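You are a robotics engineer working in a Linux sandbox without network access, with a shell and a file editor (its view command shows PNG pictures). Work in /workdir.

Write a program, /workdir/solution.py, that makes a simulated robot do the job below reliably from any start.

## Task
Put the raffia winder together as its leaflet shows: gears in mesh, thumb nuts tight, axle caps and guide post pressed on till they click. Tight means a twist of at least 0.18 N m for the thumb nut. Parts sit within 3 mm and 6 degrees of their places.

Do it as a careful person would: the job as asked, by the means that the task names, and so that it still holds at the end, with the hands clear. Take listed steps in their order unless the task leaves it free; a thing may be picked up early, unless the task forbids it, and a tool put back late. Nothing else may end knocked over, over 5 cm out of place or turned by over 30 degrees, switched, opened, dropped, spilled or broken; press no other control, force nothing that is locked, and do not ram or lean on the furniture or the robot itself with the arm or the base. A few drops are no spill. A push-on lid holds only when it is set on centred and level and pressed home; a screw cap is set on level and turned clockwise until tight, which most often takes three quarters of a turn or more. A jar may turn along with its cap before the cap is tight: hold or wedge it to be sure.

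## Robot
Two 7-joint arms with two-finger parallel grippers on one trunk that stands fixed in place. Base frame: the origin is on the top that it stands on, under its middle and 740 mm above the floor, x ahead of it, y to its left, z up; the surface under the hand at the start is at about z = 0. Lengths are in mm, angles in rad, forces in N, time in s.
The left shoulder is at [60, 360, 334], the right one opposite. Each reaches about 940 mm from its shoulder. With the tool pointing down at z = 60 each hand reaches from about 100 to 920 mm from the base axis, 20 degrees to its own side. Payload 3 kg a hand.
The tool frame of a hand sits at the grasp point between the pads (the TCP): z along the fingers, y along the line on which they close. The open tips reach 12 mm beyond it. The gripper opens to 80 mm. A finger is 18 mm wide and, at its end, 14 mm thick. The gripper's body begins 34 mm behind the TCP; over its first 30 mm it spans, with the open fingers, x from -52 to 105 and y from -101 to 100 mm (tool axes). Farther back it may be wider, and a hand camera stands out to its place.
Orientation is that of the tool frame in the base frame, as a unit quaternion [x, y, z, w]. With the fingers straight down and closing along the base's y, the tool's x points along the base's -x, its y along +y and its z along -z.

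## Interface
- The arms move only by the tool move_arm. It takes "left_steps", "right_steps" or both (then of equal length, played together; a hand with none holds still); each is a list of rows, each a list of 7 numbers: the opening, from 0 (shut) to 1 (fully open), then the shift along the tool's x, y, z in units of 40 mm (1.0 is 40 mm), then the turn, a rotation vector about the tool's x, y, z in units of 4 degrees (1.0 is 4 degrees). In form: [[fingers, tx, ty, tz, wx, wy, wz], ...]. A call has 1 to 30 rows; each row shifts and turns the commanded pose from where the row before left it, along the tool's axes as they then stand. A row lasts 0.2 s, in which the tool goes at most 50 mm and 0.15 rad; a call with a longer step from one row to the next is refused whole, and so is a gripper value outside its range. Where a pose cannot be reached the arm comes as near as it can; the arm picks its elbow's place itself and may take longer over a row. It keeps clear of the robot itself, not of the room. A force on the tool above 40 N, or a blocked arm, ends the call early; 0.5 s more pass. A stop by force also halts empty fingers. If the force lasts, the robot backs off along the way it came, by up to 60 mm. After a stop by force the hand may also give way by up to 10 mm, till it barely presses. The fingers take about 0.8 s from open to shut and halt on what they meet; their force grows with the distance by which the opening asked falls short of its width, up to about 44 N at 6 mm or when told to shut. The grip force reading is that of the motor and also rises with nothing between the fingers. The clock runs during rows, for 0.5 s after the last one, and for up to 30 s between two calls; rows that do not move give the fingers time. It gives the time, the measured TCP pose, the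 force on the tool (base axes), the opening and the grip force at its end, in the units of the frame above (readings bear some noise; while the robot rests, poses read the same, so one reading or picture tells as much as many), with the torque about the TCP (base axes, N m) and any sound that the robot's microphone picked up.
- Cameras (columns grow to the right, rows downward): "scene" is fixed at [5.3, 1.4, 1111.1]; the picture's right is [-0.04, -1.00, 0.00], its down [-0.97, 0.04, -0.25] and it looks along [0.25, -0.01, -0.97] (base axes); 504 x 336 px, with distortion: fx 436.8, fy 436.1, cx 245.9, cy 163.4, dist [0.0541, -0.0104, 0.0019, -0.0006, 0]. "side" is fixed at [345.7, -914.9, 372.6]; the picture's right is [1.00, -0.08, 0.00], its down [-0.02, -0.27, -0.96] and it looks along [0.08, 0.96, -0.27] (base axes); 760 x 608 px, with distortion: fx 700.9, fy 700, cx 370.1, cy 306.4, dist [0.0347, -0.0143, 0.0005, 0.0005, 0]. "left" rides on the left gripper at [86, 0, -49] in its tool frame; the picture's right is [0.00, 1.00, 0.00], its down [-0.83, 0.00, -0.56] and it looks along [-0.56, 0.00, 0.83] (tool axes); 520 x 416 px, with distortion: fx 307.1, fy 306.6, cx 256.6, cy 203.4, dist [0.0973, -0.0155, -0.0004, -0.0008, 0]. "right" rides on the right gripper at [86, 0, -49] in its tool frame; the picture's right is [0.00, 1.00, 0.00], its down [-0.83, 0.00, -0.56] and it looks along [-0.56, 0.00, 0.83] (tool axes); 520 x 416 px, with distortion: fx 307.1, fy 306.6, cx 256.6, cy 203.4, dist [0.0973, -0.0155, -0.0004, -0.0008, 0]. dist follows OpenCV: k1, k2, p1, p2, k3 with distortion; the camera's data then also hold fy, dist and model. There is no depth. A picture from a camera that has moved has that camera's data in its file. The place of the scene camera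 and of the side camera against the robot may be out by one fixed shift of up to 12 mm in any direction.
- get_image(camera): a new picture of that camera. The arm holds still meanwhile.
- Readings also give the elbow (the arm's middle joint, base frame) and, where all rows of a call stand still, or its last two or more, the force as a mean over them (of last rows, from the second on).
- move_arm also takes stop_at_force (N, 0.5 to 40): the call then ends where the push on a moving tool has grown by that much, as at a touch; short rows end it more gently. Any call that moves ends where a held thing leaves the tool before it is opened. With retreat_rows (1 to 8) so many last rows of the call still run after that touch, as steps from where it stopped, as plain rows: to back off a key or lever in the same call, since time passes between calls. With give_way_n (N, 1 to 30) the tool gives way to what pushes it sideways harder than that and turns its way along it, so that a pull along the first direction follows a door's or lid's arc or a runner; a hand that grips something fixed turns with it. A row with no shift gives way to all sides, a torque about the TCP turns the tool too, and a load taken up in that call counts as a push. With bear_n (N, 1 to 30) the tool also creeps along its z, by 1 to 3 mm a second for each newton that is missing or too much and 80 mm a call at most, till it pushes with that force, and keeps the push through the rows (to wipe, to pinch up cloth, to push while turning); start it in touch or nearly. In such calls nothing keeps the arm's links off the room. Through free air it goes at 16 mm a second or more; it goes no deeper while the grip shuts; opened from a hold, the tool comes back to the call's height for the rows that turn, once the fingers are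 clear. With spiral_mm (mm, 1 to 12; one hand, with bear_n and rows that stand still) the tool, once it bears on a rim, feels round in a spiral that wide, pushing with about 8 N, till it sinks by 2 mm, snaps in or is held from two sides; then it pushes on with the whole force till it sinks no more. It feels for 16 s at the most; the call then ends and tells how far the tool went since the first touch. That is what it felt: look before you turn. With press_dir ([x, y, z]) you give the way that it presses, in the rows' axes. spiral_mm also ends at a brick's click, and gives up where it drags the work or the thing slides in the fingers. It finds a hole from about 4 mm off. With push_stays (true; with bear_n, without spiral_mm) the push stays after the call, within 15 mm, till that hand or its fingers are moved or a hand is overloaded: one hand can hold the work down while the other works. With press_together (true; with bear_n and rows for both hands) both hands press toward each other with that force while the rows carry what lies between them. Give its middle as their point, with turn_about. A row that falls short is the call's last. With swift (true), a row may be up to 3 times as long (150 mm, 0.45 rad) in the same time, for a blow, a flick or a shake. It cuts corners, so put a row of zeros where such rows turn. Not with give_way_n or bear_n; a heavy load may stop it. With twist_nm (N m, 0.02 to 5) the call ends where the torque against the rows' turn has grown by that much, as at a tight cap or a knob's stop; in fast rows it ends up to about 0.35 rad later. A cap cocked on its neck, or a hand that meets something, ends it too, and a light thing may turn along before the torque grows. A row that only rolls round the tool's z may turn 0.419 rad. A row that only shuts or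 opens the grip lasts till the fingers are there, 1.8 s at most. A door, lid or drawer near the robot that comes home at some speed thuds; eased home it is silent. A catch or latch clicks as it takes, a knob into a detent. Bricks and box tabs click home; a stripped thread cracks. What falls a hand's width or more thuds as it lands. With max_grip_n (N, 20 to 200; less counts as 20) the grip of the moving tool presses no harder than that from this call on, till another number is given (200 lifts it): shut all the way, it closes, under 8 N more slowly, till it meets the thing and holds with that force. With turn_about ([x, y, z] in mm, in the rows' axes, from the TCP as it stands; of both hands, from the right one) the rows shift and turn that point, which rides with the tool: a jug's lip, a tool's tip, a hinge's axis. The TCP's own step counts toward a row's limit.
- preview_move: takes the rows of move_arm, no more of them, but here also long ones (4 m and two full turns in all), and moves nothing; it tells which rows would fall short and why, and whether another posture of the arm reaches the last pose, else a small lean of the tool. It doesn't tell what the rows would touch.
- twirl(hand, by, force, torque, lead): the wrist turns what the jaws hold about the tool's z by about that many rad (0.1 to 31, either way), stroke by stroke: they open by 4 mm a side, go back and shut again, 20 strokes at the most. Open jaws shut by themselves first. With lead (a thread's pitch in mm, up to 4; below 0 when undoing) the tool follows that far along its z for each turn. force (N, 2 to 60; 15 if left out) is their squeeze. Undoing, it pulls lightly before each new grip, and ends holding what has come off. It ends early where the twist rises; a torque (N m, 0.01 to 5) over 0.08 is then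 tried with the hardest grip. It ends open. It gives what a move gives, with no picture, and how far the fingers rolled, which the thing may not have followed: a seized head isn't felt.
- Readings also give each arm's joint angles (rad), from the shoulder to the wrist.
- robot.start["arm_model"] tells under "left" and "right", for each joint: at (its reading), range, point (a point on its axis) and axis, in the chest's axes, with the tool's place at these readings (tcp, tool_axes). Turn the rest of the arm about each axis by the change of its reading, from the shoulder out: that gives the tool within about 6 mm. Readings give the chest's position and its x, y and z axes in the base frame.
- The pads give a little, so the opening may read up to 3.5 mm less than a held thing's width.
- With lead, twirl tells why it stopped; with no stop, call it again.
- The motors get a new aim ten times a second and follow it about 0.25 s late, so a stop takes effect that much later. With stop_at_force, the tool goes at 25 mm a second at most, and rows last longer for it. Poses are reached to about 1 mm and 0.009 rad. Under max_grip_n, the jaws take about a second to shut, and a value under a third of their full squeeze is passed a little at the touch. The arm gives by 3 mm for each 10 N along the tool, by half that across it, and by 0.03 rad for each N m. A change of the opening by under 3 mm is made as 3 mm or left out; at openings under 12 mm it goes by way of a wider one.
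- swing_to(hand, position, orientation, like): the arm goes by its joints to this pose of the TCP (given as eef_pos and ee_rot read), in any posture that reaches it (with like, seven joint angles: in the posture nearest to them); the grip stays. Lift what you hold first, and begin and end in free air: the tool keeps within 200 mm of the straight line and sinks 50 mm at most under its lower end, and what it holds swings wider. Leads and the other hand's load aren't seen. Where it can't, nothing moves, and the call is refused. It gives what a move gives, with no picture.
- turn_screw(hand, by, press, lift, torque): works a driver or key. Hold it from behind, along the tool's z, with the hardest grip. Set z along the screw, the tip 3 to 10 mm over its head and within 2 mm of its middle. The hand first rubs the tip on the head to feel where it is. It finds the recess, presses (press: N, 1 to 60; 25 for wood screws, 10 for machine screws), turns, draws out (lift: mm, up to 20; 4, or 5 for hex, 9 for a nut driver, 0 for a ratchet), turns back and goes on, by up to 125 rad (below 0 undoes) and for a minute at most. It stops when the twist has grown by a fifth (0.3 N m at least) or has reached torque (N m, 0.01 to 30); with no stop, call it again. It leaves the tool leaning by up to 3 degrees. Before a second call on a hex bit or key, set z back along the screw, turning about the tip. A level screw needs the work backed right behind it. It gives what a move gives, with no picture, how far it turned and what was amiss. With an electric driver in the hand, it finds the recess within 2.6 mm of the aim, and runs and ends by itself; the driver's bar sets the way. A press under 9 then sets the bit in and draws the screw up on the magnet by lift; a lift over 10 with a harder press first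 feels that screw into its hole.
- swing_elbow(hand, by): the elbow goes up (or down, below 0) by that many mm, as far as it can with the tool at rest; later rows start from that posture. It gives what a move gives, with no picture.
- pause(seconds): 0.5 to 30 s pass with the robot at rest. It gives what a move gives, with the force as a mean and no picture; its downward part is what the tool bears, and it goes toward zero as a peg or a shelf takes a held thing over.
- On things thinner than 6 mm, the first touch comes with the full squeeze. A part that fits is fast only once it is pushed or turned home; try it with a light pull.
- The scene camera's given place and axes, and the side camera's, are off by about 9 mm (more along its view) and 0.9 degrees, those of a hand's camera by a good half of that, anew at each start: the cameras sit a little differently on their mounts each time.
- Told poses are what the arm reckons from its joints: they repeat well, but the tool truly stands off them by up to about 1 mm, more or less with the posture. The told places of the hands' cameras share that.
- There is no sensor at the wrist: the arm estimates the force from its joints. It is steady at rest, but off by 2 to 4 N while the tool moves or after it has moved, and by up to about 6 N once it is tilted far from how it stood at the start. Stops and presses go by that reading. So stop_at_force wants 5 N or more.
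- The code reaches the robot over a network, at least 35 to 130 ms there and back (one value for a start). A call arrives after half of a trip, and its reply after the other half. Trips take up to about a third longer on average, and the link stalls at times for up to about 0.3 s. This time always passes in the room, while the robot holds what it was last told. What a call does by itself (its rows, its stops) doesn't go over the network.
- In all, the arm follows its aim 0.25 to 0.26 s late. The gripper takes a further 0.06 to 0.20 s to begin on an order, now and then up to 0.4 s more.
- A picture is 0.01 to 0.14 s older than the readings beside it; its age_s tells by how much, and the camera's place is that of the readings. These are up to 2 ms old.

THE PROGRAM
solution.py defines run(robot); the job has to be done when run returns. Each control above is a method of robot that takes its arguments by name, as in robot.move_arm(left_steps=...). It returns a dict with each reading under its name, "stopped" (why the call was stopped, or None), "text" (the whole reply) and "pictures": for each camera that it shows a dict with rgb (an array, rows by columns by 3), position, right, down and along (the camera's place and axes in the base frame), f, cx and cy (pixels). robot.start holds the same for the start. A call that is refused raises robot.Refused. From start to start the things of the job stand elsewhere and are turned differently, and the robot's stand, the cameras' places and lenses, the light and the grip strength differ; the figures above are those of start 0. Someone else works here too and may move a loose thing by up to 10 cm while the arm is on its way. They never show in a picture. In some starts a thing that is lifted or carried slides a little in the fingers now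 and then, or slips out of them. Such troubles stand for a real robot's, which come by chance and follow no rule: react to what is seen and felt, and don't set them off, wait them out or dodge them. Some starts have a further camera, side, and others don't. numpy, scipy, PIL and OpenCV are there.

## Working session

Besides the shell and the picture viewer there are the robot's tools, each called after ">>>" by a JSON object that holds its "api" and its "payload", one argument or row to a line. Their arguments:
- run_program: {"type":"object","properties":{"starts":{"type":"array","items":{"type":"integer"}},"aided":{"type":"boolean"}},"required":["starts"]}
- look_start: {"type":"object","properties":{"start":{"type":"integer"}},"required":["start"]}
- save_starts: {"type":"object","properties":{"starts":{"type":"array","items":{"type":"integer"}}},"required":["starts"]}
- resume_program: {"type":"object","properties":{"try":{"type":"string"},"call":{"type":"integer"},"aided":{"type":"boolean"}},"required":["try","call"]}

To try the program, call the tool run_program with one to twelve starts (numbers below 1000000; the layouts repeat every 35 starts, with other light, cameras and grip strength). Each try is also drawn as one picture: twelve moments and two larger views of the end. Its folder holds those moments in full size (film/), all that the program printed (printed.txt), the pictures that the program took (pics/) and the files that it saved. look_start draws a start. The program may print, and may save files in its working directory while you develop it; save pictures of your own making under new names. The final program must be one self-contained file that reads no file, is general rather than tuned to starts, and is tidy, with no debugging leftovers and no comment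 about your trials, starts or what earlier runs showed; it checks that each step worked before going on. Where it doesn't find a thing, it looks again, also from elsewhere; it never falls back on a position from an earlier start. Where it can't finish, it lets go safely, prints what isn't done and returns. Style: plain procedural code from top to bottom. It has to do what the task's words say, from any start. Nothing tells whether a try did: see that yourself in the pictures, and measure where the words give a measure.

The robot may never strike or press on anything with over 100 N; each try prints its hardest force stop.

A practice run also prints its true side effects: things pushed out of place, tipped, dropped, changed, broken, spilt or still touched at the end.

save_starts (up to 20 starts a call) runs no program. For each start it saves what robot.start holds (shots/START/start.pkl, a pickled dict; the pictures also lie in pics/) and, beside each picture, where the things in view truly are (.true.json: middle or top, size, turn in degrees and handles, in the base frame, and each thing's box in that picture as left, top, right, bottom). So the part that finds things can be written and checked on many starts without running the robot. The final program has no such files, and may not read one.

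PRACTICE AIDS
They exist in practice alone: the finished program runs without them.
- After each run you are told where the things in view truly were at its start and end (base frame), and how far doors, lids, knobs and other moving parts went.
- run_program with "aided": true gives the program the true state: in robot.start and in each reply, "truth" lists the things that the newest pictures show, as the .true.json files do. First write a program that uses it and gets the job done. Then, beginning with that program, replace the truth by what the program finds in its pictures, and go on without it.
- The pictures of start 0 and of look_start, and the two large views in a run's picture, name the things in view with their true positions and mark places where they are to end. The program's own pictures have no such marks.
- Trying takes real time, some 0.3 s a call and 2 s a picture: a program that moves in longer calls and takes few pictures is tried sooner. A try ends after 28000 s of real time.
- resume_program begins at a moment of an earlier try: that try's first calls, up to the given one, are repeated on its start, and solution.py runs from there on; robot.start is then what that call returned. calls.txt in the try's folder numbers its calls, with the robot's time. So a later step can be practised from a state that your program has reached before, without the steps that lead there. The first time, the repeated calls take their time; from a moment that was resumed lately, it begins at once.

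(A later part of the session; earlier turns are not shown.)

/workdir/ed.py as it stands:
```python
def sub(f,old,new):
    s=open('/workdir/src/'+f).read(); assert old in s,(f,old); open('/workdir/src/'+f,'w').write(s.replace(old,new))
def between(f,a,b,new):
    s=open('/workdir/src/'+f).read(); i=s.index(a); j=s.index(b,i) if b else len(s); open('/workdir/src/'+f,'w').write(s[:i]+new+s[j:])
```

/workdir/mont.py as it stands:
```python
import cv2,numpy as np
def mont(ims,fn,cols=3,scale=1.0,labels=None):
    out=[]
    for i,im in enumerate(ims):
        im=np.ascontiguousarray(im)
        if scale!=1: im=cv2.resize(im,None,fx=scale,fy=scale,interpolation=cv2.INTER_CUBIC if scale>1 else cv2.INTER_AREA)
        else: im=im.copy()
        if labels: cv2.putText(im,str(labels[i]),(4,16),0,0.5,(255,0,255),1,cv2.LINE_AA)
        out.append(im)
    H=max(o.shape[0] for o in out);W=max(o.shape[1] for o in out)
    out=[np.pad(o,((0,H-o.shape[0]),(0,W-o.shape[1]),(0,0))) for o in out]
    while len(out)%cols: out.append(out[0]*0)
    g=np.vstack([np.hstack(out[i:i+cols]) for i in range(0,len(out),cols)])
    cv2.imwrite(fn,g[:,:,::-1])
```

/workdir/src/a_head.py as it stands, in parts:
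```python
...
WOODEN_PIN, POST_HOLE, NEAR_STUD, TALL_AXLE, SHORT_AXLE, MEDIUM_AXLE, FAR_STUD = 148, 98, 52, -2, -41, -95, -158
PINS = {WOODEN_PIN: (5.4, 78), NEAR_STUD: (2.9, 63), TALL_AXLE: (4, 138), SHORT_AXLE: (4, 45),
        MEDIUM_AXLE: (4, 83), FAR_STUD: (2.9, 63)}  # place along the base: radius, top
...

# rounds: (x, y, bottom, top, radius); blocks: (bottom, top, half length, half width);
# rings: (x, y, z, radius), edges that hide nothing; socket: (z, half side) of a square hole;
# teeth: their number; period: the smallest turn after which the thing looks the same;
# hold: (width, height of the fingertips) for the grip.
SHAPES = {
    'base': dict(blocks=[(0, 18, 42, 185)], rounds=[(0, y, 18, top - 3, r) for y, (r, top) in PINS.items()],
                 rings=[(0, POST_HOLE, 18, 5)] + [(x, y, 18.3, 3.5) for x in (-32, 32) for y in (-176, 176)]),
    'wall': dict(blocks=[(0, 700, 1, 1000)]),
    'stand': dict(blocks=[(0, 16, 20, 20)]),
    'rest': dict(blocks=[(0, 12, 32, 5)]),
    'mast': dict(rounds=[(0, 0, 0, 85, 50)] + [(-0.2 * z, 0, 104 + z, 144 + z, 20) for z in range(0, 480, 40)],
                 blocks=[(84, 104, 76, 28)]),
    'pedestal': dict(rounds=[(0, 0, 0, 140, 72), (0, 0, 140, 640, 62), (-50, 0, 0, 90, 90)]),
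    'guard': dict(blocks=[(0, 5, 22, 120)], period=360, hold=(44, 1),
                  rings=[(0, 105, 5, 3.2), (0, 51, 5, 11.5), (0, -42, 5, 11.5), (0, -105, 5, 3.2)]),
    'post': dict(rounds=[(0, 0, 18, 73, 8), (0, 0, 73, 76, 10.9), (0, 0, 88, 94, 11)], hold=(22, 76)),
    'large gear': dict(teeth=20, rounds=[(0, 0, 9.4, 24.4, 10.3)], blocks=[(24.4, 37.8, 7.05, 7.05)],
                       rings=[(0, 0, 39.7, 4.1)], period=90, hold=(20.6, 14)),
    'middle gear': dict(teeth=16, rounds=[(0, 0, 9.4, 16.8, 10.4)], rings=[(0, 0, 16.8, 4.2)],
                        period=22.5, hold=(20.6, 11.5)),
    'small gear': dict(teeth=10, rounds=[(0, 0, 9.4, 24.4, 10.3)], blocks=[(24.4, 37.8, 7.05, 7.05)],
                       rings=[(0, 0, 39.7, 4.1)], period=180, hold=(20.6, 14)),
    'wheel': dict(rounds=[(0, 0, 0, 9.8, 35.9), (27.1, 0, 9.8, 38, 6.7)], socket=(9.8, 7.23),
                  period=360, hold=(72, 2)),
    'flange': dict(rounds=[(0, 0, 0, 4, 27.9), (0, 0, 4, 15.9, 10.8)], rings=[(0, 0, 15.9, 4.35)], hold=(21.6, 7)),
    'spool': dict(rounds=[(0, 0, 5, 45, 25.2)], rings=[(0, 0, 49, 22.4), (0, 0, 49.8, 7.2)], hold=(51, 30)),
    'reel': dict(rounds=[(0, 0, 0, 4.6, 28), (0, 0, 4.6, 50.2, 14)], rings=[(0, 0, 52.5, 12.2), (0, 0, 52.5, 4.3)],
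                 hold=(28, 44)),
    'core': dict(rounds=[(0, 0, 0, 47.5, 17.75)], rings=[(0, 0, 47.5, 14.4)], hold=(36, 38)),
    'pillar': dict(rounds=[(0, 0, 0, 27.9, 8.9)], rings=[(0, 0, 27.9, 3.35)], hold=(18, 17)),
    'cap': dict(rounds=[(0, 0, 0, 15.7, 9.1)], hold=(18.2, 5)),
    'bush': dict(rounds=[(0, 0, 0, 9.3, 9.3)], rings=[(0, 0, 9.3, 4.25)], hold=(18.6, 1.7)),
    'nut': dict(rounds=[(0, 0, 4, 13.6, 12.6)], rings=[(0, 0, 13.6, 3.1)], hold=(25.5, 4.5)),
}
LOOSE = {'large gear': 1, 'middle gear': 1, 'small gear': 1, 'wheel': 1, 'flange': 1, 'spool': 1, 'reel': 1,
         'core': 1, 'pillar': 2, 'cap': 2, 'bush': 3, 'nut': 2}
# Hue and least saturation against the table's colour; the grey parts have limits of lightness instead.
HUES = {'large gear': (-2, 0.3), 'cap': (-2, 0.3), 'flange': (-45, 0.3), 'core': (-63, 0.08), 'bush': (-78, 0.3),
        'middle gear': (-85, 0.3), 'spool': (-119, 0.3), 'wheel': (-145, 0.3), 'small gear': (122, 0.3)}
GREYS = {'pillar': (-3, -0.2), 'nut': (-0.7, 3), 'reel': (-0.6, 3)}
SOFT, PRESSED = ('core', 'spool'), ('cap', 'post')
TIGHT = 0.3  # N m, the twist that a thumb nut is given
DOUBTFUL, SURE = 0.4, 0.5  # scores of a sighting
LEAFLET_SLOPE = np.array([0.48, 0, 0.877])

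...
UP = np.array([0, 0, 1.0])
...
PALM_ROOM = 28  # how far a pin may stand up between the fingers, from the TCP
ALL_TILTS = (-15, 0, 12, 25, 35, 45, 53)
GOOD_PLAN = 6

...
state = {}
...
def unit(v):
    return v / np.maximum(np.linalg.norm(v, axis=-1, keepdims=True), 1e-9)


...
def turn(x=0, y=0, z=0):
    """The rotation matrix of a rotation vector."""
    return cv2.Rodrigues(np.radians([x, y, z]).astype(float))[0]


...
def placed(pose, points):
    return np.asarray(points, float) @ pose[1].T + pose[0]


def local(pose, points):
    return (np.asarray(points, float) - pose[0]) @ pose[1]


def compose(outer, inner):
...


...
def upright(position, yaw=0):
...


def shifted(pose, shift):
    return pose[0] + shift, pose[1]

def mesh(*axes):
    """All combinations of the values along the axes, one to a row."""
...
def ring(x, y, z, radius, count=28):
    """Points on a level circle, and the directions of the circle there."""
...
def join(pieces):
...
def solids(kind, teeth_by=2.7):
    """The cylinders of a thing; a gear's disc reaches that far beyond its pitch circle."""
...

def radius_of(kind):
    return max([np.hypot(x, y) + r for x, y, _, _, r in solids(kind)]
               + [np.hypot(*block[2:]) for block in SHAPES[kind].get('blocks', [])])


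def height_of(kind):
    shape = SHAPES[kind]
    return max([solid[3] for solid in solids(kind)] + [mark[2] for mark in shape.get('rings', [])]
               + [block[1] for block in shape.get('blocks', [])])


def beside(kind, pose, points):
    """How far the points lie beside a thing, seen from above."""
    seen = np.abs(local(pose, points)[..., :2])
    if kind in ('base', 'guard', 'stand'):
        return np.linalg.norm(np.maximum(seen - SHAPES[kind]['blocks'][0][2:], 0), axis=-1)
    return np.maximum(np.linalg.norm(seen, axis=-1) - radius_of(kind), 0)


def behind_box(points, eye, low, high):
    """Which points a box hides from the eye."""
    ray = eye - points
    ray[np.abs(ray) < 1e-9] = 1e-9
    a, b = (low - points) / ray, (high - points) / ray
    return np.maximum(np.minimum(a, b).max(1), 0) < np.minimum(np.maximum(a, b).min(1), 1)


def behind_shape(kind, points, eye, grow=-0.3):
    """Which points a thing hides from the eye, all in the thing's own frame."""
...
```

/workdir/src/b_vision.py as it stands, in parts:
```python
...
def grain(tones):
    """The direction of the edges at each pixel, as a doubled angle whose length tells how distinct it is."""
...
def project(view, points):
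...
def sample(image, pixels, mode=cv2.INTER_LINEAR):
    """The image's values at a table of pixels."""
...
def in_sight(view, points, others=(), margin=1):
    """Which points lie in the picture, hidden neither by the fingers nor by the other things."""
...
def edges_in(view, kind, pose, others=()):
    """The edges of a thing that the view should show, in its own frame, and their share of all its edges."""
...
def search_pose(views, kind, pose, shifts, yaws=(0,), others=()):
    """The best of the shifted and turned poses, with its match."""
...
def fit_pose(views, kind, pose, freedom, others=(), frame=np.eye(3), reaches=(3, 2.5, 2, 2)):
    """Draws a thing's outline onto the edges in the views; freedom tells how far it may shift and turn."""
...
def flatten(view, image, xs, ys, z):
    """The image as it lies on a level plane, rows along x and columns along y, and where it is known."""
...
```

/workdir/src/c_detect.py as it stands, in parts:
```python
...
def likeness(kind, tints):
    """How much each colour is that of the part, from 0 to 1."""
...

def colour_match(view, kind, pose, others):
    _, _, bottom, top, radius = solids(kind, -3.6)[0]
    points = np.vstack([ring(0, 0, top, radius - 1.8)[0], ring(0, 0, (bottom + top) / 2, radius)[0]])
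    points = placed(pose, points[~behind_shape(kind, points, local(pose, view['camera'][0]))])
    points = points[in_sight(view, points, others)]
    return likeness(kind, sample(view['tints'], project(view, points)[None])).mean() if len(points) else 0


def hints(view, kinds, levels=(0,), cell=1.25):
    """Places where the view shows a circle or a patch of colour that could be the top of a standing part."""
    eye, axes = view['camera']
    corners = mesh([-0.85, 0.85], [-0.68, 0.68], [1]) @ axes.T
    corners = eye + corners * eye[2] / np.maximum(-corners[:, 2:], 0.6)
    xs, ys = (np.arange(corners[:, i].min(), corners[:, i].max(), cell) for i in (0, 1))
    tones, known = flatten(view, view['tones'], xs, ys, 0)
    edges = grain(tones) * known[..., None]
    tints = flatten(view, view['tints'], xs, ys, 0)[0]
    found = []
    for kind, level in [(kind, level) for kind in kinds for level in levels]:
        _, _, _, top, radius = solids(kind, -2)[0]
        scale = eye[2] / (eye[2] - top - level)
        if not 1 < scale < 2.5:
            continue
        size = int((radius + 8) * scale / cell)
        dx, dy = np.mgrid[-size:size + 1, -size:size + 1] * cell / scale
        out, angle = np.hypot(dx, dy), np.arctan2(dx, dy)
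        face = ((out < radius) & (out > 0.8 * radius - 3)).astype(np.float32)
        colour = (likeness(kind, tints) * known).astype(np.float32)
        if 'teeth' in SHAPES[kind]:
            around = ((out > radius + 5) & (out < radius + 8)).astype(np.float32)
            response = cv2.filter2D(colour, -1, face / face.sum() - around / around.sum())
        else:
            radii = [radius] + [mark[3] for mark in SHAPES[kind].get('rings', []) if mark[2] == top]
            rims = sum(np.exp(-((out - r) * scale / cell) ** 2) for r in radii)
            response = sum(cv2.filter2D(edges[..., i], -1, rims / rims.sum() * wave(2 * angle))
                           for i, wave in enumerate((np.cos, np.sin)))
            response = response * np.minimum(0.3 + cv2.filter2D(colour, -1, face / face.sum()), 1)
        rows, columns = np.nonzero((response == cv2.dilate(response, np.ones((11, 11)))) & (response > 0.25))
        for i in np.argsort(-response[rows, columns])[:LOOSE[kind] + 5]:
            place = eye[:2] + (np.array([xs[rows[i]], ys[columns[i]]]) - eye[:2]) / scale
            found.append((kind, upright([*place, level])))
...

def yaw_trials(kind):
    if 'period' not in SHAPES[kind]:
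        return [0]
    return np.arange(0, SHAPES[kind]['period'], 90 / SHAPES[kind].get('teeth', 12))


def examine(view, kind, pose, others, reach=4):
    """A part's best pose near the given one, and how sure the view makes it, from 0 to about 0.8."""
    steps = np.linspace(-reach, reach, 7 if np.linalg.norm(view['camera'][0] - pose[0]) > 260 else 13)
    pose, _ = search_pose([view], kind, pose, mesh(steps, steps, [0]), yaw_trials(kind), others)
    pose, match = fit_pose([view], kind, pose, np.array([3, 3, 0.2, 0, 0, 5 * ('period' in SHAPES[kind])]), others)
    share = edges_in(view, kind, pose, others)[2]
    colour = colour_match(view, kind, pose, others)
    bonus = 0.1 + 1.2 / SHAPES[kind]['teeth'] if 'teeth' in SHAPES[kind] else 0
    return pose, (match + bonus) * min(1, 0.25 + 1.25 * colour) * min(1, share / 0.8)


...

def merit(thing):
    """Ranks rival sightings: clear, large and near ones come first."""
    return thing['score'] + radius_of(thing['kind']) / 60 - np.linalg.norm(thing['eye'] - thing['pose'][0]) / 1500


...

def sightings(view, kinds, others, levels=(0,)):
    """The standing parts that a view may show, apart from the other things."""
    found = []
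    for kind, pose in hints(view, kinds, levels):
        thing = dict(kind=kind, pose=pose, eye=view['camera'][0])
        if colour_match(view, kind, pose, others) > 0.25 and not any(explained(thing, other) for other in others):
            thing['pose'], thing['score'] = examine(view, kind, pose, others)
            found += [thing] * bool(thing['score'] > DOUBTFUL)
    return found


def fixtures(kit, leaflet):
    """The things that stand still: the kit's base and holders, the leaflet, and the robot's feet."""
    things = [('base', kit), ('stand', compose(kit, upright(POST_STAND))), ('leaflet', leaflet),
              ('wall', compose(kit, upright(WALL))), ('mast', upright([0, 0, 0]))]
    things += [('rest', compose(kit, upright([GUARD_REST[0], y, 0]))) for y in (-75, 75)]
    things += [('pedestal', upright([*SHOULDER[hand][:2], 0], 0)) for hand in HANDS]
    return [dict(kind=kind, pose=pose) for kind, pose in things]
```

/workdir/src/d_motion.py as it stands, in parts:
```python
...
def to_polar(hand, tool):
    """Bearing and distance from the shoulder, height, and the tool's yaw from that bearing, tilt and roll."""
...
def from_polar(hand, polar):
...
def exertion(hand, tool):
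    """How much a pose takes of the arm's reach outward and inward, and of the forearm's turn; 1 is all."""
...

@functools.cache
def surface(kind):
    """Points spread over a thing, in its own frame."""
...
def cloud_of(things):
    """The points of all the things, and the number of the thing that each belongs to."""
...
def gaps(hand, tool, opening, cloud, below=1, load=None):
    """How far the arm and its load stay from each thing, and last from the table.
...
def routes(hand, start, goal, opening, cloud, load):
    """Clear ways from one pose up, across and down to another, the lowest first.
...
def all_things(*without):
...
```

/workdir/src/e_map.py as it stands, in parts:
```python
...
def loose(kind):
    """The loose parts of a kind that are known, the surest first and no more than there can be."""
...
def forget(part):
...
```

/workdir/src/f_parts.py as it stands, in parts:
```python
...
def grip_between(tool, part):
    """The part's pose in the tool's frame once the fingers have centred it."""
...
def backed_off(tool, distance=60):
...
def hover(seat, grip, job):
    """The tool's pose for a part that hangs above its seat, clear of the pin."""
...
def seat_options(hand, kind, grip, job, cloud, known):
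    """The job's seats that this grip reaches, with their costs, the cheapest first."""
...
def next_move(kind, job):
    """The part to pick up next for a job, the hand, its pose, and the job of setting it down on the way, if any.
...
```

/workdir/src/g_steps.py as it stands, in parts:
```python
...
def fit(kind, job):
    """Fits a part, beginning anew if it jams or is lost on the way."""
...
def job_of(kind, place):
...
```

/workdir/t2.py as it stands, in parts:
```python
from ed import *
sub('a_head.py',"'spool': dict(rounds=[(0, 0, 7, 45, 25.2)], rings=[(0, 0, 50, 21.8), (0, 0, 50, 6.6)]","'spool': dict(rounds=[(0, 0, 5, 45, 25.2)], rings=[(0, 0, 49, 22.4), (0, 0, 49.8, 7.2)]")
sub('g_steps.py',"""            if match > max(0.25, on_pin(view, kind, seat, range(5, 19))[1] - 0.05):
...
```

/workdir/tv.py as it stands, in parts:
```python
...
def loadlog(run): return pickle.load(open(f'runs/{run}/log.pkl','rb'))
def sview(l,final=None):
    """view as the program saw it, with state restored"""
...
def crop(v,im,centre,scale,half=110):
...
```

```bash
cd /workdir; export OMP_NUM_THREADS=1 OPENBLAS_NUM_THREADS=1; cat > q.py <<'E'
from tv import *
L=loadlog('026_start7')
l=L[-1]; v=sview(l); print(l['name'])
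part=loose('nut')[0]
job=job_of('nut',NEAR_STUD)
t0=time.time();part,hand,tool,aside=next_move('nut',job);print(time.time()-t0,hand,to_polar(hand,tool),aside['seats'][0][0])
grip=grip_between(tool,part);forget(part);load=dict(kind='nut',grip=grip)
cloud=cloud_of(all_things());things=all_things()
start=backed_off(tool)
for c,seat in seat_options(hand,'nut',grip,aside,cloud,{})[:4]:
    goal=hover(seat,grip,aside);t0=time.time()
    print(round(c,1),to_polar(hand,goal),next(routes(hand,start,goal,25,cloud,load),None) is not None,next(routes(hand,start,goal,25,cloud,None),None) is not None,time.time()-t0)
for z in (130,200,260,320,400,450):
  for yaw,tilt in ((0,0),(90,0),(180,0),(45,0),(135,0),(0,-20),(180,-20)):
    print(z,yaw,tilt,[(d,round(min(gaps(hand,from_polar(hand,[b,d,z,yaw,tilt,0]),25,cloud,15).min() for b in range(70,140,3))),exertion(hand,from_polar(hand,[90,d,z,yaw,tilt,0])).round(2).tolist()) for d in (230,260)])
E
python q.py
```

```text
395 nut
12.300429344177246 right [113.6  334.59  19.68  66.4   35.     0.  ] [120.  80.   0.]
0.6 [ 82.27 446.29  49.74   7.73  35.    -0.  ] False False 6.538439512252808
0.7 [ 82.2  446.29  49.74  -7.2   35.    -0.  ] False False 6.744215488433838
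0.7 [ 82.35 446.14  49.74  22.65  35.    -0.  ] False False 6.709217548370361
0.8 [ 82.13 446.15  49.74 -22.13  35.    -0.  ] False True 7.5596935749053955
130 0 0 [(230, 42, [0.2, 1.51, 0.0]), (260, 13, [0.24, 1.25, 0.0])]
130 90 0 [(230, 14, [0.2, 1.51, 0.0]), (260, 0, [0.24, 1.25, 0.0])]
130 180 0 [(230, 8, [0.2, 1.51, 0.0]), (260, 0, [0.24, 1.25, 0.0])]
130 45 0 [(230, 21, [0.2, 1.51, 0.0]), (260, 0, [0.24, 1.25, 0.0])]
130 135 0 [(230, 21, [0.2, 1.51, 0.0]), (260, 0, [0.24, 1.25, 0.0])]
130 0 -20 [(230, 3, [0.12, 2.5, 0.0]), (260, 31, [0.16, 1.89, 2.73])]
130 180 -20 [(230, -15, [0.31, 0.98, 0.0]), (260, -44, [0.35, 0.86, 0.0])]
200 0 0 [(230, 4, [0.23, 1.35, 0.0]), (260, 17, [0.27, 1.15, 0.0])]
200 90 0 [(230, 4, [0.23, 1.35, 0.0]), (260, 0, [0.27, 1.15, 0.0])]
200 180 0 [(230, 4, [0.23, 1.35, 0.0]), (260, 0, [0.27, 1.15, 0.0])]
200 45 0 [(230, 4, [0.23, 1.35, 0.0]), (260, 0, [0.27, 1.15, 0.0])]
200 135 0 [(230, 4, [0.23, 1.35, 0.0]), (260, 0, [0.27, 1.15, 0.0])]
200 0 -20 [(230, -48, [0.12, 2.61, 0.0]), (260, -18, [0.16, 1.94, 0.0])]
200 180 -20 [(230, -12, [0.34, 0.91, 0.0]), (260, -41, [0.37, 0.81, 0.0])]
260 0 0 [(230, -27, [0.28, 1.11, 0.0]), (260, 11, [0.31, 0.99, 0.0])]
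260 90 0 [(230, -27, [0.28, 1.11, 0.0]), (260, 0, [0.31, 0.99, 0.0])]
260 180 0 [(230, -27, [0.28, 1.11, 0.0]), (260, 0, [0.31, 0.99, 0.0])]
260 45 0 [(230, -27, [0.28, 1.11, 0.0]), (260, 1, [0.31, 0.99, 0.0])]
260 135 0 [(230, -27, [0.28, 1.11, 0.0]), (260, 0, [0.31, 0.99, 0.0])]
260 0 -20 [(230, -58, [0.17, 1.82, 0.0]), (260, -60, [0.2, 1.54, 0.0])]
260 180 -20 [(230, -8, [0.38, 0.81, 0.0]), (260, -38, [0.41, 0.74, 0.0])]
320 0 0 [(230, -39, [0.34, 0.9, 0.0]), (260, -7, [0.37, 0.83, 0.0])]
320 90 0 [(230, -39, [0.34, 0.9, 0.0]), (260, -7, [0.37, 0.83, 0.0])]
320 180 0 [(230, -39, [0.34, 0.9, 0.0]), (260, -7, [0.37, 0.83, 0.0])]
320 45 0 [(230, -39, [0.34, 0.9, 0.0]), (260, -7, [0.37, 0.83, 0.0])]
320 135 0 [(230, -39, [0.34, 0.9, 0.0]), (260, -7, [0.37, 0.83, 0.0])]
320 0 -20 [(230, -55, [0.24, 1.27, 0.0]), (260, -58, [0.26, 1.17, 0.0])]
320 180 -20 [(230, -4, [0.43, 0.71, 0.0]), (260, -33, [0.46, 0.66, 0.0])]
400 0 0 [(230, -34, [0.44, 0.7, 0.0]), (260, -9, [0.46, 0.67, 0.0])]
400 90 0 [(230, -34, [0.44, 0.7, 0.0]), (260, -9, [0.46, 0.67, 0.0])]
400 180 0 [(230, -34, [0.44, 0.7, 0.0]), (260, -9, [0.46, 0.67, 0.0])]
400 45 0 [(230, -34, [0.44, 0.7, 0.0]), (260, -9, [0.46, 0.67, 0.0])]
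400 135 0 [(230, -34, [0.44, 0.7, 0.0]), (260, -9, [0.46, 0.67, 0.0])]
400 0 -20 [(230, -63, [0.34, 0.89, 0.0]), (260, -64, [0.36, 0.85, 0.0])]
400 180 -20 [(230, 0, [0.52, 0.59, 0.0]), (260, -28, [0.54, 0.56, 0.0])]
450 0 0 [(230, -23, [0.5, 0.61, 0.0]), (260, -3, [0.52, 0.59, 0.0])]
450 90 0 [(230, -23, [0.5, 0.61, 0.0]), (260, -3, [0.52, 0.59, 0.0])]
450 180 0 [(230, -23, [0.5, 0.61, 0.0]), (260, -3, [0.52, 0.59, 0.0])]
450 45 0 [(230, -23, [0.5, 0.61, 0.0]), (260, -3, [0.52, 0.59, 0.0])]
450 135 0 [(230, -23, [0.5, 0.61, 0.0]), (260, -3, [0.52, 0.59, 0.0])]
450 0 -20 [(230, -48, [0.41, 0.74, 0.0]), (260, -52, [0.43, 0.72, 0.0])]
450 180 -20 [(230, 0, [0.57, 0.53, 0.0]), (260, 0, [0.6, 0.51, 0.0])]
```

```bash
cd /workdir; cat > st.py <<'E'
import re,glob,collections,sys
K=collections.defaultdict(lambda:[0,0]);T=collections.defaultdict(lambda:[0,0])
for r in sorted(sum([glob.glob(f'runs/{p}_*') for p in sys.argv[1:]],[])):
    import os
    f=r+'/dev.txt' if os.path.exists(r+'/dev.txt') else r+'/printed.txt'
    last=None
    for l in open(f):
        m=re.search(r'pick ([a-z ]+) \[.*?\] [lr]\d+ y-?\d+ t(-?\d+) ro\S+ score \S+ True w (\S+)',l)
        if m: last=(m[1],int(m[2]));K[m[1]][0]+=1;T[int(m[2])][0]+=1
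        if 'held thing left' in l and last: K[last[0]][1]+=1;T[last[1]][1]+=1;last=None
        m=re.search(r'grip (\S+) moved \[(.*?)\] \[(.*?)\]',l)
        if m:
            a=[float(x) for x in m[2].split()];b=[float(x) for x in m[3].split()]
            if max(map(abs,a))>1.6 or max(map(abs,b[:2]))>2: print(r[5:],last,l.strip()[:130])
print(dict(K));print(dict(T))
E
python st.py 024 026
```

```text
024_start10 ('cap', 53) [448] grip 0.65 moved [-7.5  0.1  6.3] [ 0.  -0.1 -0. ]
024_start8 ('middle gear', 35) [187] grip 0.32 moved [-0.8  0.1  2.1] [ 0.3 -1.4 -0.5] err [ 1.3  1.2 -2. ] tilt 0 yawerr -5.0
026_start23 ('small gear', 0) [139] grip 0.47 moved [ 1.8  0.  -0.4] [-0.   0.  -6.6] err [ 0.6 -0.8  0.5] tilt 0 yawerr -0.5
026_start23 ('pillar', 0) [237] grip 0.73 moved [ 2.  -0.1 -2.5] [0.3 8.  0. ] err [-0.3 -1.7  0.1] tilt 6
026_start6 ('guard', 0) [213] grip 0.49 moved [-2.6  0.  -1.2] [ 0.   0.1 -0.1] err [ 0.3 -0.1 -0.4] tilt 1 yawerr 0.1
026_start7 ('small gear', 0) [129] grip 0.26 moved [ 2.  -0.  -0.5] [ 0.   0.  -3.7] err [0.2 2.  3.2] tilt 0 yawerr 5.7
026_start8 ('bush', 0) [117] grip 0.81 moved [ 2.1 -0.   0.3] [0. 0. 0.] err [-0.4  0.2  1.9] tilt 0
026_start8 ('middle gear', 35) [222] grip 0.78 moved [ 1.5 -0.1  1. ] [ 4.3 -0.1 -6.1] err [ 1.   1.1 -0.2] tilt 0 yawerr 0.1
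026_start8 ('nut', 0) [374] grip 0.55 moved [-0.7 -0.1  3.9] [-0.1 -2.2  0. ]
{'bush': [85, 3], 'core': [13, 0], 'small gear': [24, 0], 'middle gear': [28, 0], 'large gear': [26, 0], 'pillar': [50, 2], 'guard': [18, 1], 'nut': [43, 4], 'wheel': [14, 0], 'reel': [11, 0], 'flange': [10, 0], 'cap': [28, 1], 'spool': [10, 0], 'post': [10, 0]}
{0: [235, 4], 12: [72, 4], 45: [8, 0], 25: [32, 2], 35: [17, 0], 53: [3, 0], -15: [3, 1]}
```

```bash
cd /workdir; cat > st2.py <<'E'
import re,glob,collections,sys,os
for r in sorted(sum([glob.glob(f'runs/{p}_*') for p in sys.argv[1:]],[])):
    f=r+'/dev.txt' if os.path.exists(r+'/dev.txt') else r+'/printed.txt'
    out=[]
    for l in open(f):
        m=re.search(r'pick ([a-z ]+) \[.*?\] ([lr])\d+ y-?\d+ t(-?\d+) ro\S+ score \S+ True w (\S+)',l)
        if m and m[1] in('nut','bush','cap','pillar'): out.append(f'{m[1][0]}{m[2]}{m[3]}'+(f'({m[4]})' if m[1]=='nut' else ''))
        if 'held thing left' in l: out.append('!!')
    print(r[5:],' '.join(out))
E
python st2.py 024 026
```

```text
024_start1 br0 bl12 br12 pr0 pr12 nl0(24.7) nr0(25.0) cr0 cr35 cr0
024_start10 bl0 bl12 bl0 pr0 pl12 nr0(25.1) nr25(24.9) nr0(25.1) cr0 cr53 cr0
024_start11 bl0 bl12 bl12 pr0 pr0 nr0(24.8) nr0(24.4) cr0 cr25 cr0
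024_start12 bl0 bl12 bl0 pr0 pl-15
024_start2 bl0 bl0 bl12 bl45 br0 pr0 pr0 !!
024_start3 br12 bl12 br35 br12 pr0 pr35 pr12 nr0(24.4) nr0(24.4) !! nr0(24.4)
024_start4 bl0 bl12 bl0
024_start5 bl0 bl12 bl12 bl12 bl12 bl12
024_start6 bl0 bl12 bl0 pl0 pl35 pl0
024_start7 bl0 bl12 pl0 bl12 pl0 pl0 nr35(24.5) nr0(24.5)
024_start8 bl0 br25 bl12 !! bl0 pl0 pl35 pl0
024_start9 bl0 bl12 bl12 pr0 !! pr0 pl0 nr0(25.1) nr0(24.8) cl0 cr12 cr0
026_start12 bl0 bl12 bl0 pr0 pl-15 pl0 nl0(24.6) nr12(25.1) nr0(25.1) cr0 cr25 cr0
026_start13 br0 bl12 bl25 pr0 pl25 pl0 nr0(25.1) nr12(25.1) nr0(25.1) cr0 cl0
026_start14 bl0 bl12 br25
026_start18 bl0 bl12 br12 pr0 pr0
026_start2 br12 bl45 bl12 bl0 pr0 pr0 nr0(24.4) nr12(25.1) nr0(25.1) cr25 !! cr25 cr0 cr0
026_start23 br0 bl0 bl12 bl0 pl0 pl0 nl0(25.0) nr25(24.7) !! nr12(24.8) nr0(24.1)
026_start28 br25 bl35 bl12
026_start4 br0 br12 br0 pr0 pr0 nr0(24.7) nr0(24.7) cr0 cr0
026_start5 bl0 bl12 bl0 pr0 pr0 nr25(24.5) nr0(24.5) nr-15(24.8) !! nr0(24.5) cr0 cl0
026_start6 bl0 br12 br0 pl0 pl35 pl0 nr0(24.9) nl0(25.1) nr0(25.1) cr0 cr25 cr0
026_start7 bl0 bl12 pl0 bl25 pl0 pl0 !! nr35(24.9) nl12(24.7) nl0(24.5) nr35(24.3)
026_start8 bl0 br25 bl12 !! bl0 bl12 !! bl12 bl0 pl0 pl35 pl0 nl0(24.9) nr12(24.6) !! nr0(24.6)
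```

```bash
cd /workdir; export OMP_NUM_THREADS=1 OPENBLAS_NUM_THREADS=1; cat mont.py; cat > q.py <<'E'
from tv import *
ims=[]
for run,lo,hi,pos in (('026_start8',356,374,None),('026_start23',298,318,None),('024_start3',297,316,None)):
    L=[l for l in loadlog(run) if lo<=int(l['name'].split()[0])<=hi]
    for l in L:
        v=sview(l)
        h=l['hand']
        if state['load'][h]: p=compose(v['tool'],state['load'][h]['grip'])[0]
        else:
            P=[x for x in loose('nut')]
            if not P: continue
            p=min(P,key=lambda x:np.linalg.norm(x['pose'][0]-v['camera'][0]))['pose'][0]
        d=np.linalg.norm(p-v['camera'][0]);sc=d/35
        im=cv2.resize(v['rgb'],None,fx=sc,fy=sc,interpolation=cv2.INTER_CUBIC)
        c=crop(v,im,p+[0,0,7],sc,150/sc);c=cv2.resize(c,(300,300));cv2.putText(c,f'{run[2:]} {l["name"]} d{d:.0f}',(3,14),0,.45,(255,255,0),1);ims.append(c)
print(len(ims))
while len(ims)%4: ims.append(ims[0]*0)
cv2.imwrite('v/a.png',np.vstack([np.hstack(ims[i:i+4]) for i in range(0,len(ims),4)])[...,::-1])
E
python q.py
```

```text
import cv2,numpy as np
def mont(ims,fn,cols=3,scale=1.0,labels=None):
    out=[]
    for i,im in enumerate(ims):
        im=np.ascontiguousarray(im)
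        if scale!=1: im=cv2.resize(im,None,fx=scale,fy=scale,interpolation=cv2.INTER_CUBIC if scale>1 else cv2.INTER_AREA)
        else: im=im.copy()
        if labels: cv2.putText(im,str(labels[i]),(4,16),0,0.5,(255,0,255),1,cv2.LINE_AA)
        out.append(im)
    H=max(o.shape[0] for o in out);W=max(o.shape[1] for o in out)
    out=[np.pad(o,((0,H-o.shape[0]),(0,W-o.shape[1]),(0,0))) for o in out]
    while len(out)%cols: out.append(out[0]*0)
    g=np.vstack([np.hstack(out[i:i+cols]) for i in range(0,len(out),cols)])
    cv2.imwrite(fn,g[:,:,::-1])
9
```

View /workdir/v/a.png

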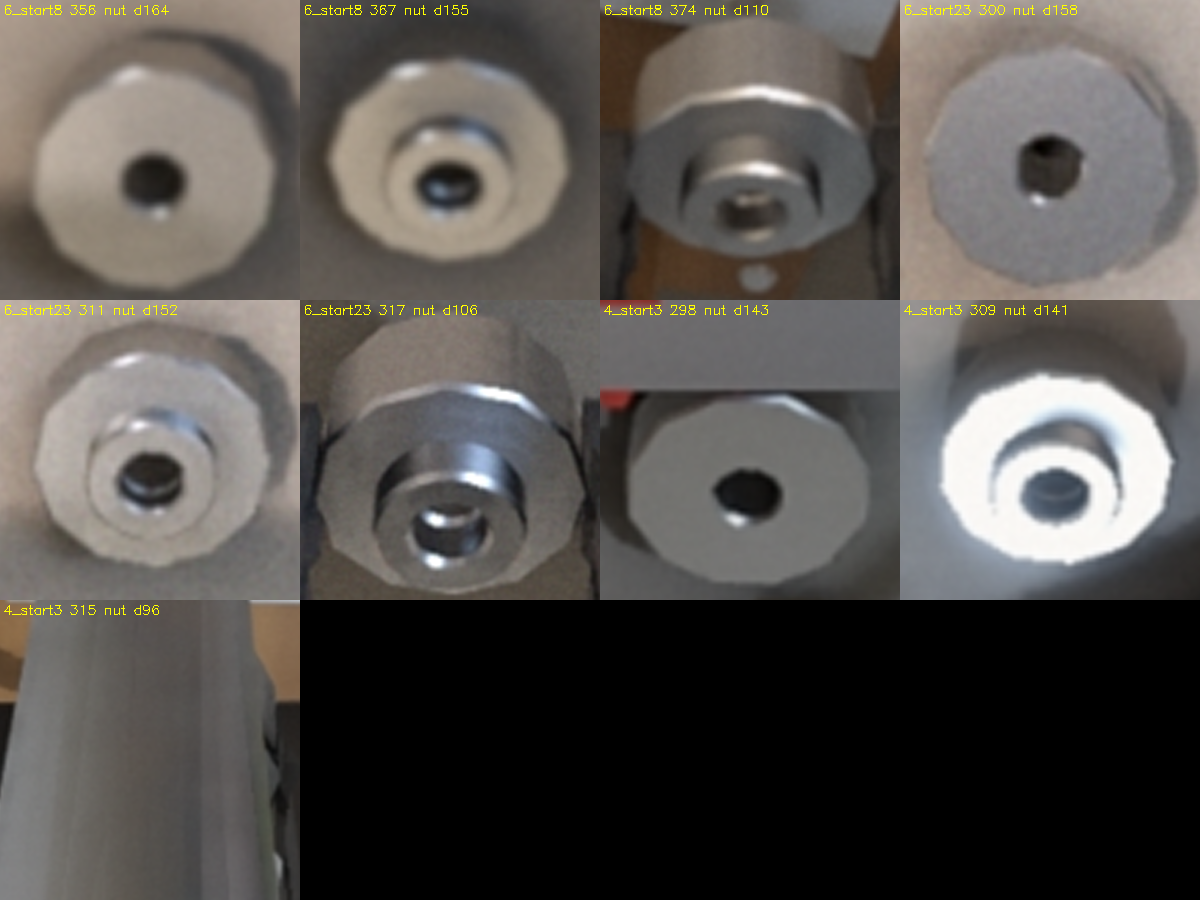

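```bash
cd /workdir; cp -r src /tmp/src_026; cat > q.py <<'E'
from ed import *
between('a_head.py', "# rounds: (x, y, bottom", "LOOSE = {", '''# rounds: (x, y, bottom, top, radius); blocks: (bottom, top, half length, half width);
# rings: (x, y, z, radius), edges that hide nothing; socket: (z, half side) of a square hole;
# teeth: their number; period: the smallest turn after which the thing looks the same;
# hold: (width, height of the fingertips) for the grip; lies: the tilts at which it may rest after a fall.
SHAPES = {
    'base': dict(blocks=[(0, 18, 42, 185)], rounds=[(0, y, 18, top - 3, r) for y, (r, top) in PINS.items()],
                 rings=[(0, POST_HOLE, 18, 5)] + [(x, y, 18.3, 3.5) for x in (-32, 32) for y in (-176, 176)]),
    'wall': dict(blocks=[(0, 700, 1, 1000)]),
    'stand': dict(blocks=[(0, 16, 20, 20)]),
    'rest': dict(blocks=[(0, 12, 32, 5)]),
    'mast': dict(rounds=[(0, 0, 0, 85, 50)] + [(-0.2 * z, 0, 104 + z, 144 + z, 20) for z in range(0, 480, 40)],
                 blocks=[(84, 104, 76, 28)]),
    'pedestal': dict(rounds=[(0, 0, 0, 140, 72), (0, 0, 140, 640, 62), (-50, 0, 0, 90, 90)]),
    'guard': dict(blocks=[(0, 5, 22, 120)], period=360, hold=(44, 1),
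                  rings=[(0, 105, 5, 3.2), (0, 51, 5, 11.5), (0, -42, 5, 11.5), (0, -105, 5, 3.2)]),
    'post': dict(rounds=[(0, 0, 18, 73, 8), (0, 0, 73, 76, 10.9), (0, 0, 88, 94, 11)], hold=(22, 76)),
    'large gear': dict(teeth=20, rounds=[(0, 0, 9.4, 24.4, 10.3)], blocks=[(24.4, 37.8, 7.05, 7.05)],
                       rings=[(0, 0, 39.7, 4.1), (0, 0, 0, 4.2)], period=90, hold=(20.6, 14), lies=(131, 180)),
    'middle gear': dict(teeth=16, rounds=[(0, 0, 9.4, 16.8, 10.4)], rings=[(0, 0, 16.8, 4.2), (0, 0, 0, 4.2)],
                        period=22.5, hold=(20.6, 10.9), lies=(180,)),
    'small gear': dict(teeth=10, rounds=[(0, 0, 9.4, 24.4, 10.3)], blocks=[(24.4, 37.8, 7.05, 7.05)],
                       rings=[(0, 0, 39.7, 4.1), (0, 0, 0, 4.2)], period=180, hold=(20.6, 14), lies=(109,)),
    'wheel': dict(rounds=[(0, 0, 0, 9.8, 35.9), (27.1, 0, 9.8, 38, 6.7)], socket=(9.8, 7.23),
                  period=360, hold=(72, 2), lies=(-153,)),
    'flange': dict(rounds=[(0, 0, 0, 4, 27.9), (0, 0, 4, 15.9, 10.8)], rings=[(0, 0, z, 4.35) for z in (0, 15.9)],
                   hold=(21.6, 6), lies=(180,)),
    'spool': dict(rounds=[(0, 0, 5, 45, 25.2)], rings=[(0, 0, 49, 22.4), (0, 0, 49.8, 7.2), (0, 0, 0, 7.2)],
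                  hold=(51, 30), lies=(90,)),
    'reel': dict(rounds=[(0, 0, 0, 4.6, 28), (0, 0, 4.6, 50.2, 14)], rings=[(0, 0, 52.5, 12.2), (0, 0, 52.5, 4.3)],
                 hold=(28, 44), lies=(107, 180)),
    'core': dict(rounds=[(0, 0, 0, 47.5, 17.75)], rings=[(0, 0, z, 14.4) for z in (0, 47.5)], hold=(36, 38),
                 lies=(90,)),
    'pillar': dict(rounds=[(0, 0, 0, 27.9, 8.9)], rings=[(0, 0, z, 3.35) for z in (0, 27.9)], hold=(18, 12),
                   lies=(90,)),
    'cap': dict(rounds=[(0, 0, 0, 15.7, 9.1)], rings=[(0, 0, 0, 4)], hold=(18.2, 2.5), lies=(90, 180)),
    'bush': dict(rounds=[(0, 0, 0, 9.3, 9.3)], rings=[(0, 0, z, 4.25) for z in (0, 9.3)], hold=(18.6, 1.7),
                 lies=(90,)),
    'nut': dict(rounds=[(0, 0, 4, 13.6, 12.6), (0, 0, 0, 4, 6.8)], rings=[(0, 0, z, 3.1) for z in (0, 13.6)],
                hold=(25.5, 2), lies=(90, 180)),
}
''')
sub('a_head.py', "SOFT, PRESSED = ('core', 'spool'), ('cap', 'post')\n", "SOFT, PRESSED, EITHER_WAY_UP = ('core', 'spool'), ('cap', 'post'), ('bush', 'pillar', 'core', 'spool')\n")
sub('a_head.py', "ALL_TILTS = (-15, 0, 12, 25, 35, 45, 53)\n", "ALL_TILTS = (-28, -15, 0, 12, 25, 35, 45, 53)\n")
between('a_head.py', "def beside(kind", "def behind_box", '''def middle_of(kind, pose):
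    return placed(pose, [0, 0, height_of(kind) / 2])


def bottom_of(kind, pose):
    """The height of a part's lowest point."""
    up = pose[1][2]
    ends = [up @ [x, y, z] - r * np.hypot(*up[:2]) for x, y, *span, r in solids(kind) for z in span]
    return pose[0][2] + min(0, up[2] * height_of(kind), *ends)


def lean_of(kind, pose):
    """By how much a part would have to be turned to stand the right way up."""
    rise = abs(pose[1][2, 2]) if kind in EITHER_WAY_UP else pose[1][2, 2]
    return np.degrees(np.arccos(np.clip(rise, -1, 1)))


def resting(kind, place, axes):
    """The pose of a part that is turned so and lies on a level surface, its middle over the place."""
    pose = place - axes[:, 2] * height_of(kind) / 2, axes
    return shifted(pose, UP * (place[2] - bottom_of(kind, pose)))


def beside(kind, pose, points):
    """How far the points lie beside a thing, seen from above."""
    if kind in ('base', 'guard', 'stand'):
        beyond = np.abs(local(pose, points)[..., :2]) - SHAPES[kind]['blocks'][0][2:]
        return np.linalg.norm(np.maximum(beyond, 0), axis=-1)
    reach = np.hypot(radius_of(kind), np.hypot(*pose[1][2, :2]) * height_of(kind) / 2)
    return np.maximum(np.linalg.norm((points - middle_of(kind, pose))[..., :2], axis=-1) - reach, 0)


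''')
sub('a_head.py', "def radius_of(kind):", "@functools.cache\ndef radius_of(kind):")
sub('a_head.py', "def height_of(kind):", "@functools.cache\ndef height_of(kind):")

between('c_detect.py', "def colour_match(", "def yaw_trials", '''def colour_match(view, kind, pose, others):
    _, _, bottom, top, radius = solids(kind, -3.6)[0]
    points = np.vstack([ring(0, 0, z, r)[0] for z, r in
                        ((top, radius - 1.8), ((bottom + top) / 2, radius), (bottom, radius - 1.8))])
    points = placed(pose, points[~behind_shape(kind, points, local(pose, view['camera'][0]))])
    points = points[in_sight(view, points, others)]
    return likeness(kind, sample(view['tints'], project(view, points)[None])).mean() if len(points) else 0


def table_map(view):
    """The view laid flat on the table: the places of its cells, their edges and colours, and which it shows."""
    eye, axes = view['camera']
    corners = mesh([-0.85, 0.85], [-0.68, 0.68], [1]) @ axes.T
    corners = eye + corners * eye[2] / np.maximum(-corners[:, 2:], 0.6)
    xs, ys = (np.arange(corners[:, i].min(), corners[:, i].max(), CELL) for i in (0, 1))
    tones, known = flatten(view, view['tones'], xs, ys, 0)
    return dict(places=mesh(xs, ys, [0]).reshape(len(xs), len(ys), 3), edges=grain(tones) * known[..., None],
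                tints=flatten(view, view['tints'], xs, ys, 0)[0], known=known)


def peaks_of(response, table, least):
    """The places of the table at which a response peaks, the strongest first."""
    peaks = (response == cv2.dilate(response, np.ones((11, 11)))) & (response > least)
    return table['places'][peaks][np.argsort(-response[peaks])]


def on_ray(eye, point, height):
    """The point at a height that the eye sees in the direction of the given one."""
    return eye + (point - eye) * (eye[2] - height) / (eye[2] - point[2])


def standing_hints(view, table, kind):
    """Poses at which the view shows a circle or a patch of colour that could be the top of a standing part."""
    eye, (_, _, _, top, radius) = view['camera'][0], solids(kind, -2)[0]
    scale = eye[2] / (eye[2] - top)
    if not 1 < scale < 2.5:
        return []
    size = int((radius + 8) * scale / CELL)
    dx, dy = np.mgrid[-size:size + 1, -size:size + 1] * CELL / scale
    out, angle = np.hypot(dx, dy), np.arctan2(dx, dy)
    face = ((out < radius) & (out > 0.8 * radius - 3)).astype(np.float32)
    colour = (likeness(kind, table['tints']) * table['known']).astype(np.float32)
    if 'teeth' in SHAPES[kind]:
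        around = ((out > radius + 5) & (out < radius + 8)).astype(np.float32)
        response = cv2.filter2D(colour, -1, face / face.sum() - around / around.sum())
    else:
        radii = [radius] + [mark[3] for mark in SHAPES[kind]['rings'] if mark[2] == top]
        rims = sum(np.exp(-((out - r) * scale / CELL) ** 2) for r in radii)
        response = sum(cv2.filter2D(table['edges'][..., i], -1, rims / rims.sum() * wave(2 * angle))
                       for i, wave in enumerate((np.cos, np.sin)))
        response = response * np.minimum(0.3 + cv2.filter2D(colour, -1, face / face.sum()), 1)
    return [upright(on_ray(eye, place, top) * [1, 1, 0]) for place in peaks_of(response, table, 0.25)[:LOOSE[kind] + 5]]


def level_at(place, things):
    """The height of the table at a place, or of the flat thing that covers it there."""
    return max([0] + [thing['pose'][0][2] + FLAT_TOPS[thing['kind']] for thing in things
                      if thing['kind'] in FLAT_TOPS and not beside(thing['kind'], thing['pose'], place)])


def fallen_hints(view, table, kind, others):
    """Poses, on the table or on a flat thing, at which the view shows a spot of a part's size and colour."""
    size = max(radius_of(kind), height_of(kind) / 2) / CELL
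    colour = likeness(kind, table['tints']) * table['known']
    spots = np.dstack([colour, np.linalg.norm(table['edges'], axis=2)]).astype(np.float32)
    inner, outer = (cv2.GaussianBlur(spots, (0, 0), size * spread) for spread in (0.7, 1.8))
    levels = {0} | {thing['pose'][0][2] + FLAT_TOPS[thing['kind']] for thing in others if thing['kind'] in FLAT_TOPS}
    for peak in peaks_of((inner - outer).sum(2) * inner.prod(2) ** 0.5, table, 0.02):
        for level in levels:
            place = on_ray(view['camera'][0], peak, level + height_of(kind) / 2)
            if level_at(place, others) == level:
                yield upright([*place[:2], level])


''')
between('c_detect.py', "def examine(view", "def merit", '''def best_fit(view, kind, poses, others, reach):
    """A part's best pose near one of the given ones, and how sure the view makes it, from 0 to about 0.8."""
    steps = np.linspace(-reach, reach, 7 if np.linalg.norm(view['camera'][0] - poses[0][0]) > 65 * reach else 13)
    pose, _ = max((search_pose([view], kind, pose, mesh(steps, steps, [0]), others=others) for pose in poses),
                  key=lambda found: found[1])
    pose, match = fit_pose([view], kind, pose, np.array([3, 3, 0.2, 0, 0, 5 * (len(poses) > 1)]), others)
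    share = edges_in(view, kind, pose, others)[2]
    colour = colour_match(view, kind, pose, others)
    bonus = 0.1 + 1.2 / SHAPES[kind]['teeth'] if 'teeth' in SHAPES[kind] else 0
    return pose, (match + bonus) * min(1, 0.25 + 1.25 * colour) * min(1, share / 0.8)


def examine(view, kind, pose, others):
    """A part's best pose near the given one, and its score.

    Once a part of its kind has fallen, all attitudes are tried; the one that accounts for most edges counts.
    """
    if kind not in state['fallen']:
        return best_fit(view, kind, [(pose[0], pose[1] @ turn(z=yaw)) for yaw in yaw_trials(kind)], others, 4)
    level, found = bottom_of(kind, pose), []
    for tilt in (0, *SHAPES[kind]['lies']):
        height = middle_of(kind, resting(kind, level * UP, turn(y=tilt)))[2]
        place = np.append(on_ray(view['camera'][0], middle_of(kind, pose), height)[:2], level)
        yaws = range(0, 360, 10) if tilt % 180 else yaw_trials(kind)
        poses = [resting(kind, place, turn(z=yaw) @ turn(y=tilt)) for yaw in yaws]
        found.append(best_fit(view, kind, poses, others, 3 + radius_of(kind) / 3))
    return max(found, key=lambda fit: (fit[1] - 0.3) * len(edges_in(view, kind, fit[0], others)[0]) ** 0.7)


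def explained(thing, other):
    """Whether the other thing takes up this thing's room, hid its middle when it was seen, or was taken for it."""
    kind, pose = thing['kind'], thing['pose']
    middle = placed(pose, [[0, 0, solids(kind)[0][3] - 1]]) if lean_of(kind, pose) < 10 else middle_of(kind, pose)[None]
    if other['kind'] in LOOSE and beside(other['kind'], other['pose'], middle)[0] < radius_of(kind) - 7 \\
            and abs(bottom_of(other['kind'], other['pose']) - bottom_of(kind, pose)) < 8:
        return True
    if other['kind'] == kind:
        middle += 60 * unit(middle - thing['eye'])
    return other['kind'] != 'leaflet' and behind_shape(other['kind'], local(other['pose'], middle),
                                                       local(other['pose'], thing['eye']), 2)[0]


''')
between('c_detect.py', "def sightings(", "def fixtures", '''def sightings(view, kinds, others):
    """The parts of these kinds that a view may show, apart from the other things."""
    table, found = table_map(view), []
    for kind in kinds:
        poses = standing_hints(view, table, kind)
        if kind in state['fallen']:
            poses += fallen_hints(view, table, kind, others)
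        things = (dict(kind=kind, pose=pose, eye=view['camera'][0]) for pose in poses)
        things = (thing for thing in things if colour_match(view, kind, thing['pose'], others) > 0.25
                  and not any(explained(thing, other) for other in others))
        for thing in itertools.islice(things, 24):
            thing['pose'], thing['score'] = examine(view, kind, thing['pose'], others)
            found += [thing] * bool(thing['score'] > DOUBTFUL)
    return found


''')
sub('a_head.py', "TIGHT = 0.3", "FLAT_TOPS = {'base': 18, 'stand': 16, 'guard': 5, 'large gear': 9.4, 'middle gear': 9.4, 'wheel': 9.8}\nTIGHT = 0.3")
sub('a_head.py', "LEAFLET_SLOPE =", "CELL = 1.25  # of a map of the table\nLEAFLET_SLOPE =")
E
cat ed.py; python q.py; grep -n "hints\|levels" src/*.py | head -20
```

```text
def sub(f,old,new):
    s=open('/workdir/src/'+f).read(); assert old in s,(f,old); open('/workdir/src/'+f,'w').write(s.replace(old,new))
def between(f,a,b,new):
    s=open('/workdir/src/'+f).read(); i=s.index(a); j=s.index(b,i) if b else len(s); open('/workdir/src/'+f,'w').write(s[:i]+new+s[j:])
src/c_detect.py:48:def standing_hints(view, table, kind):
src/c_detect.py:77:def fallen_hints(view, table, kind, others):
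src/c_detect.py:83:    levels = {0} | {thing['pose'][0][2] + FLAT_TOPS[thing['kind']] for thing in others if thing['kind'] in FLAT_TOPS}
src/c_detect.py:85:        for level in levels:
src/c_detect.py:156:        poses = standing_hints(view, table, kind)
src/c_detect.py:158:            poses += fallen_hints(view, table, kind, others)
```

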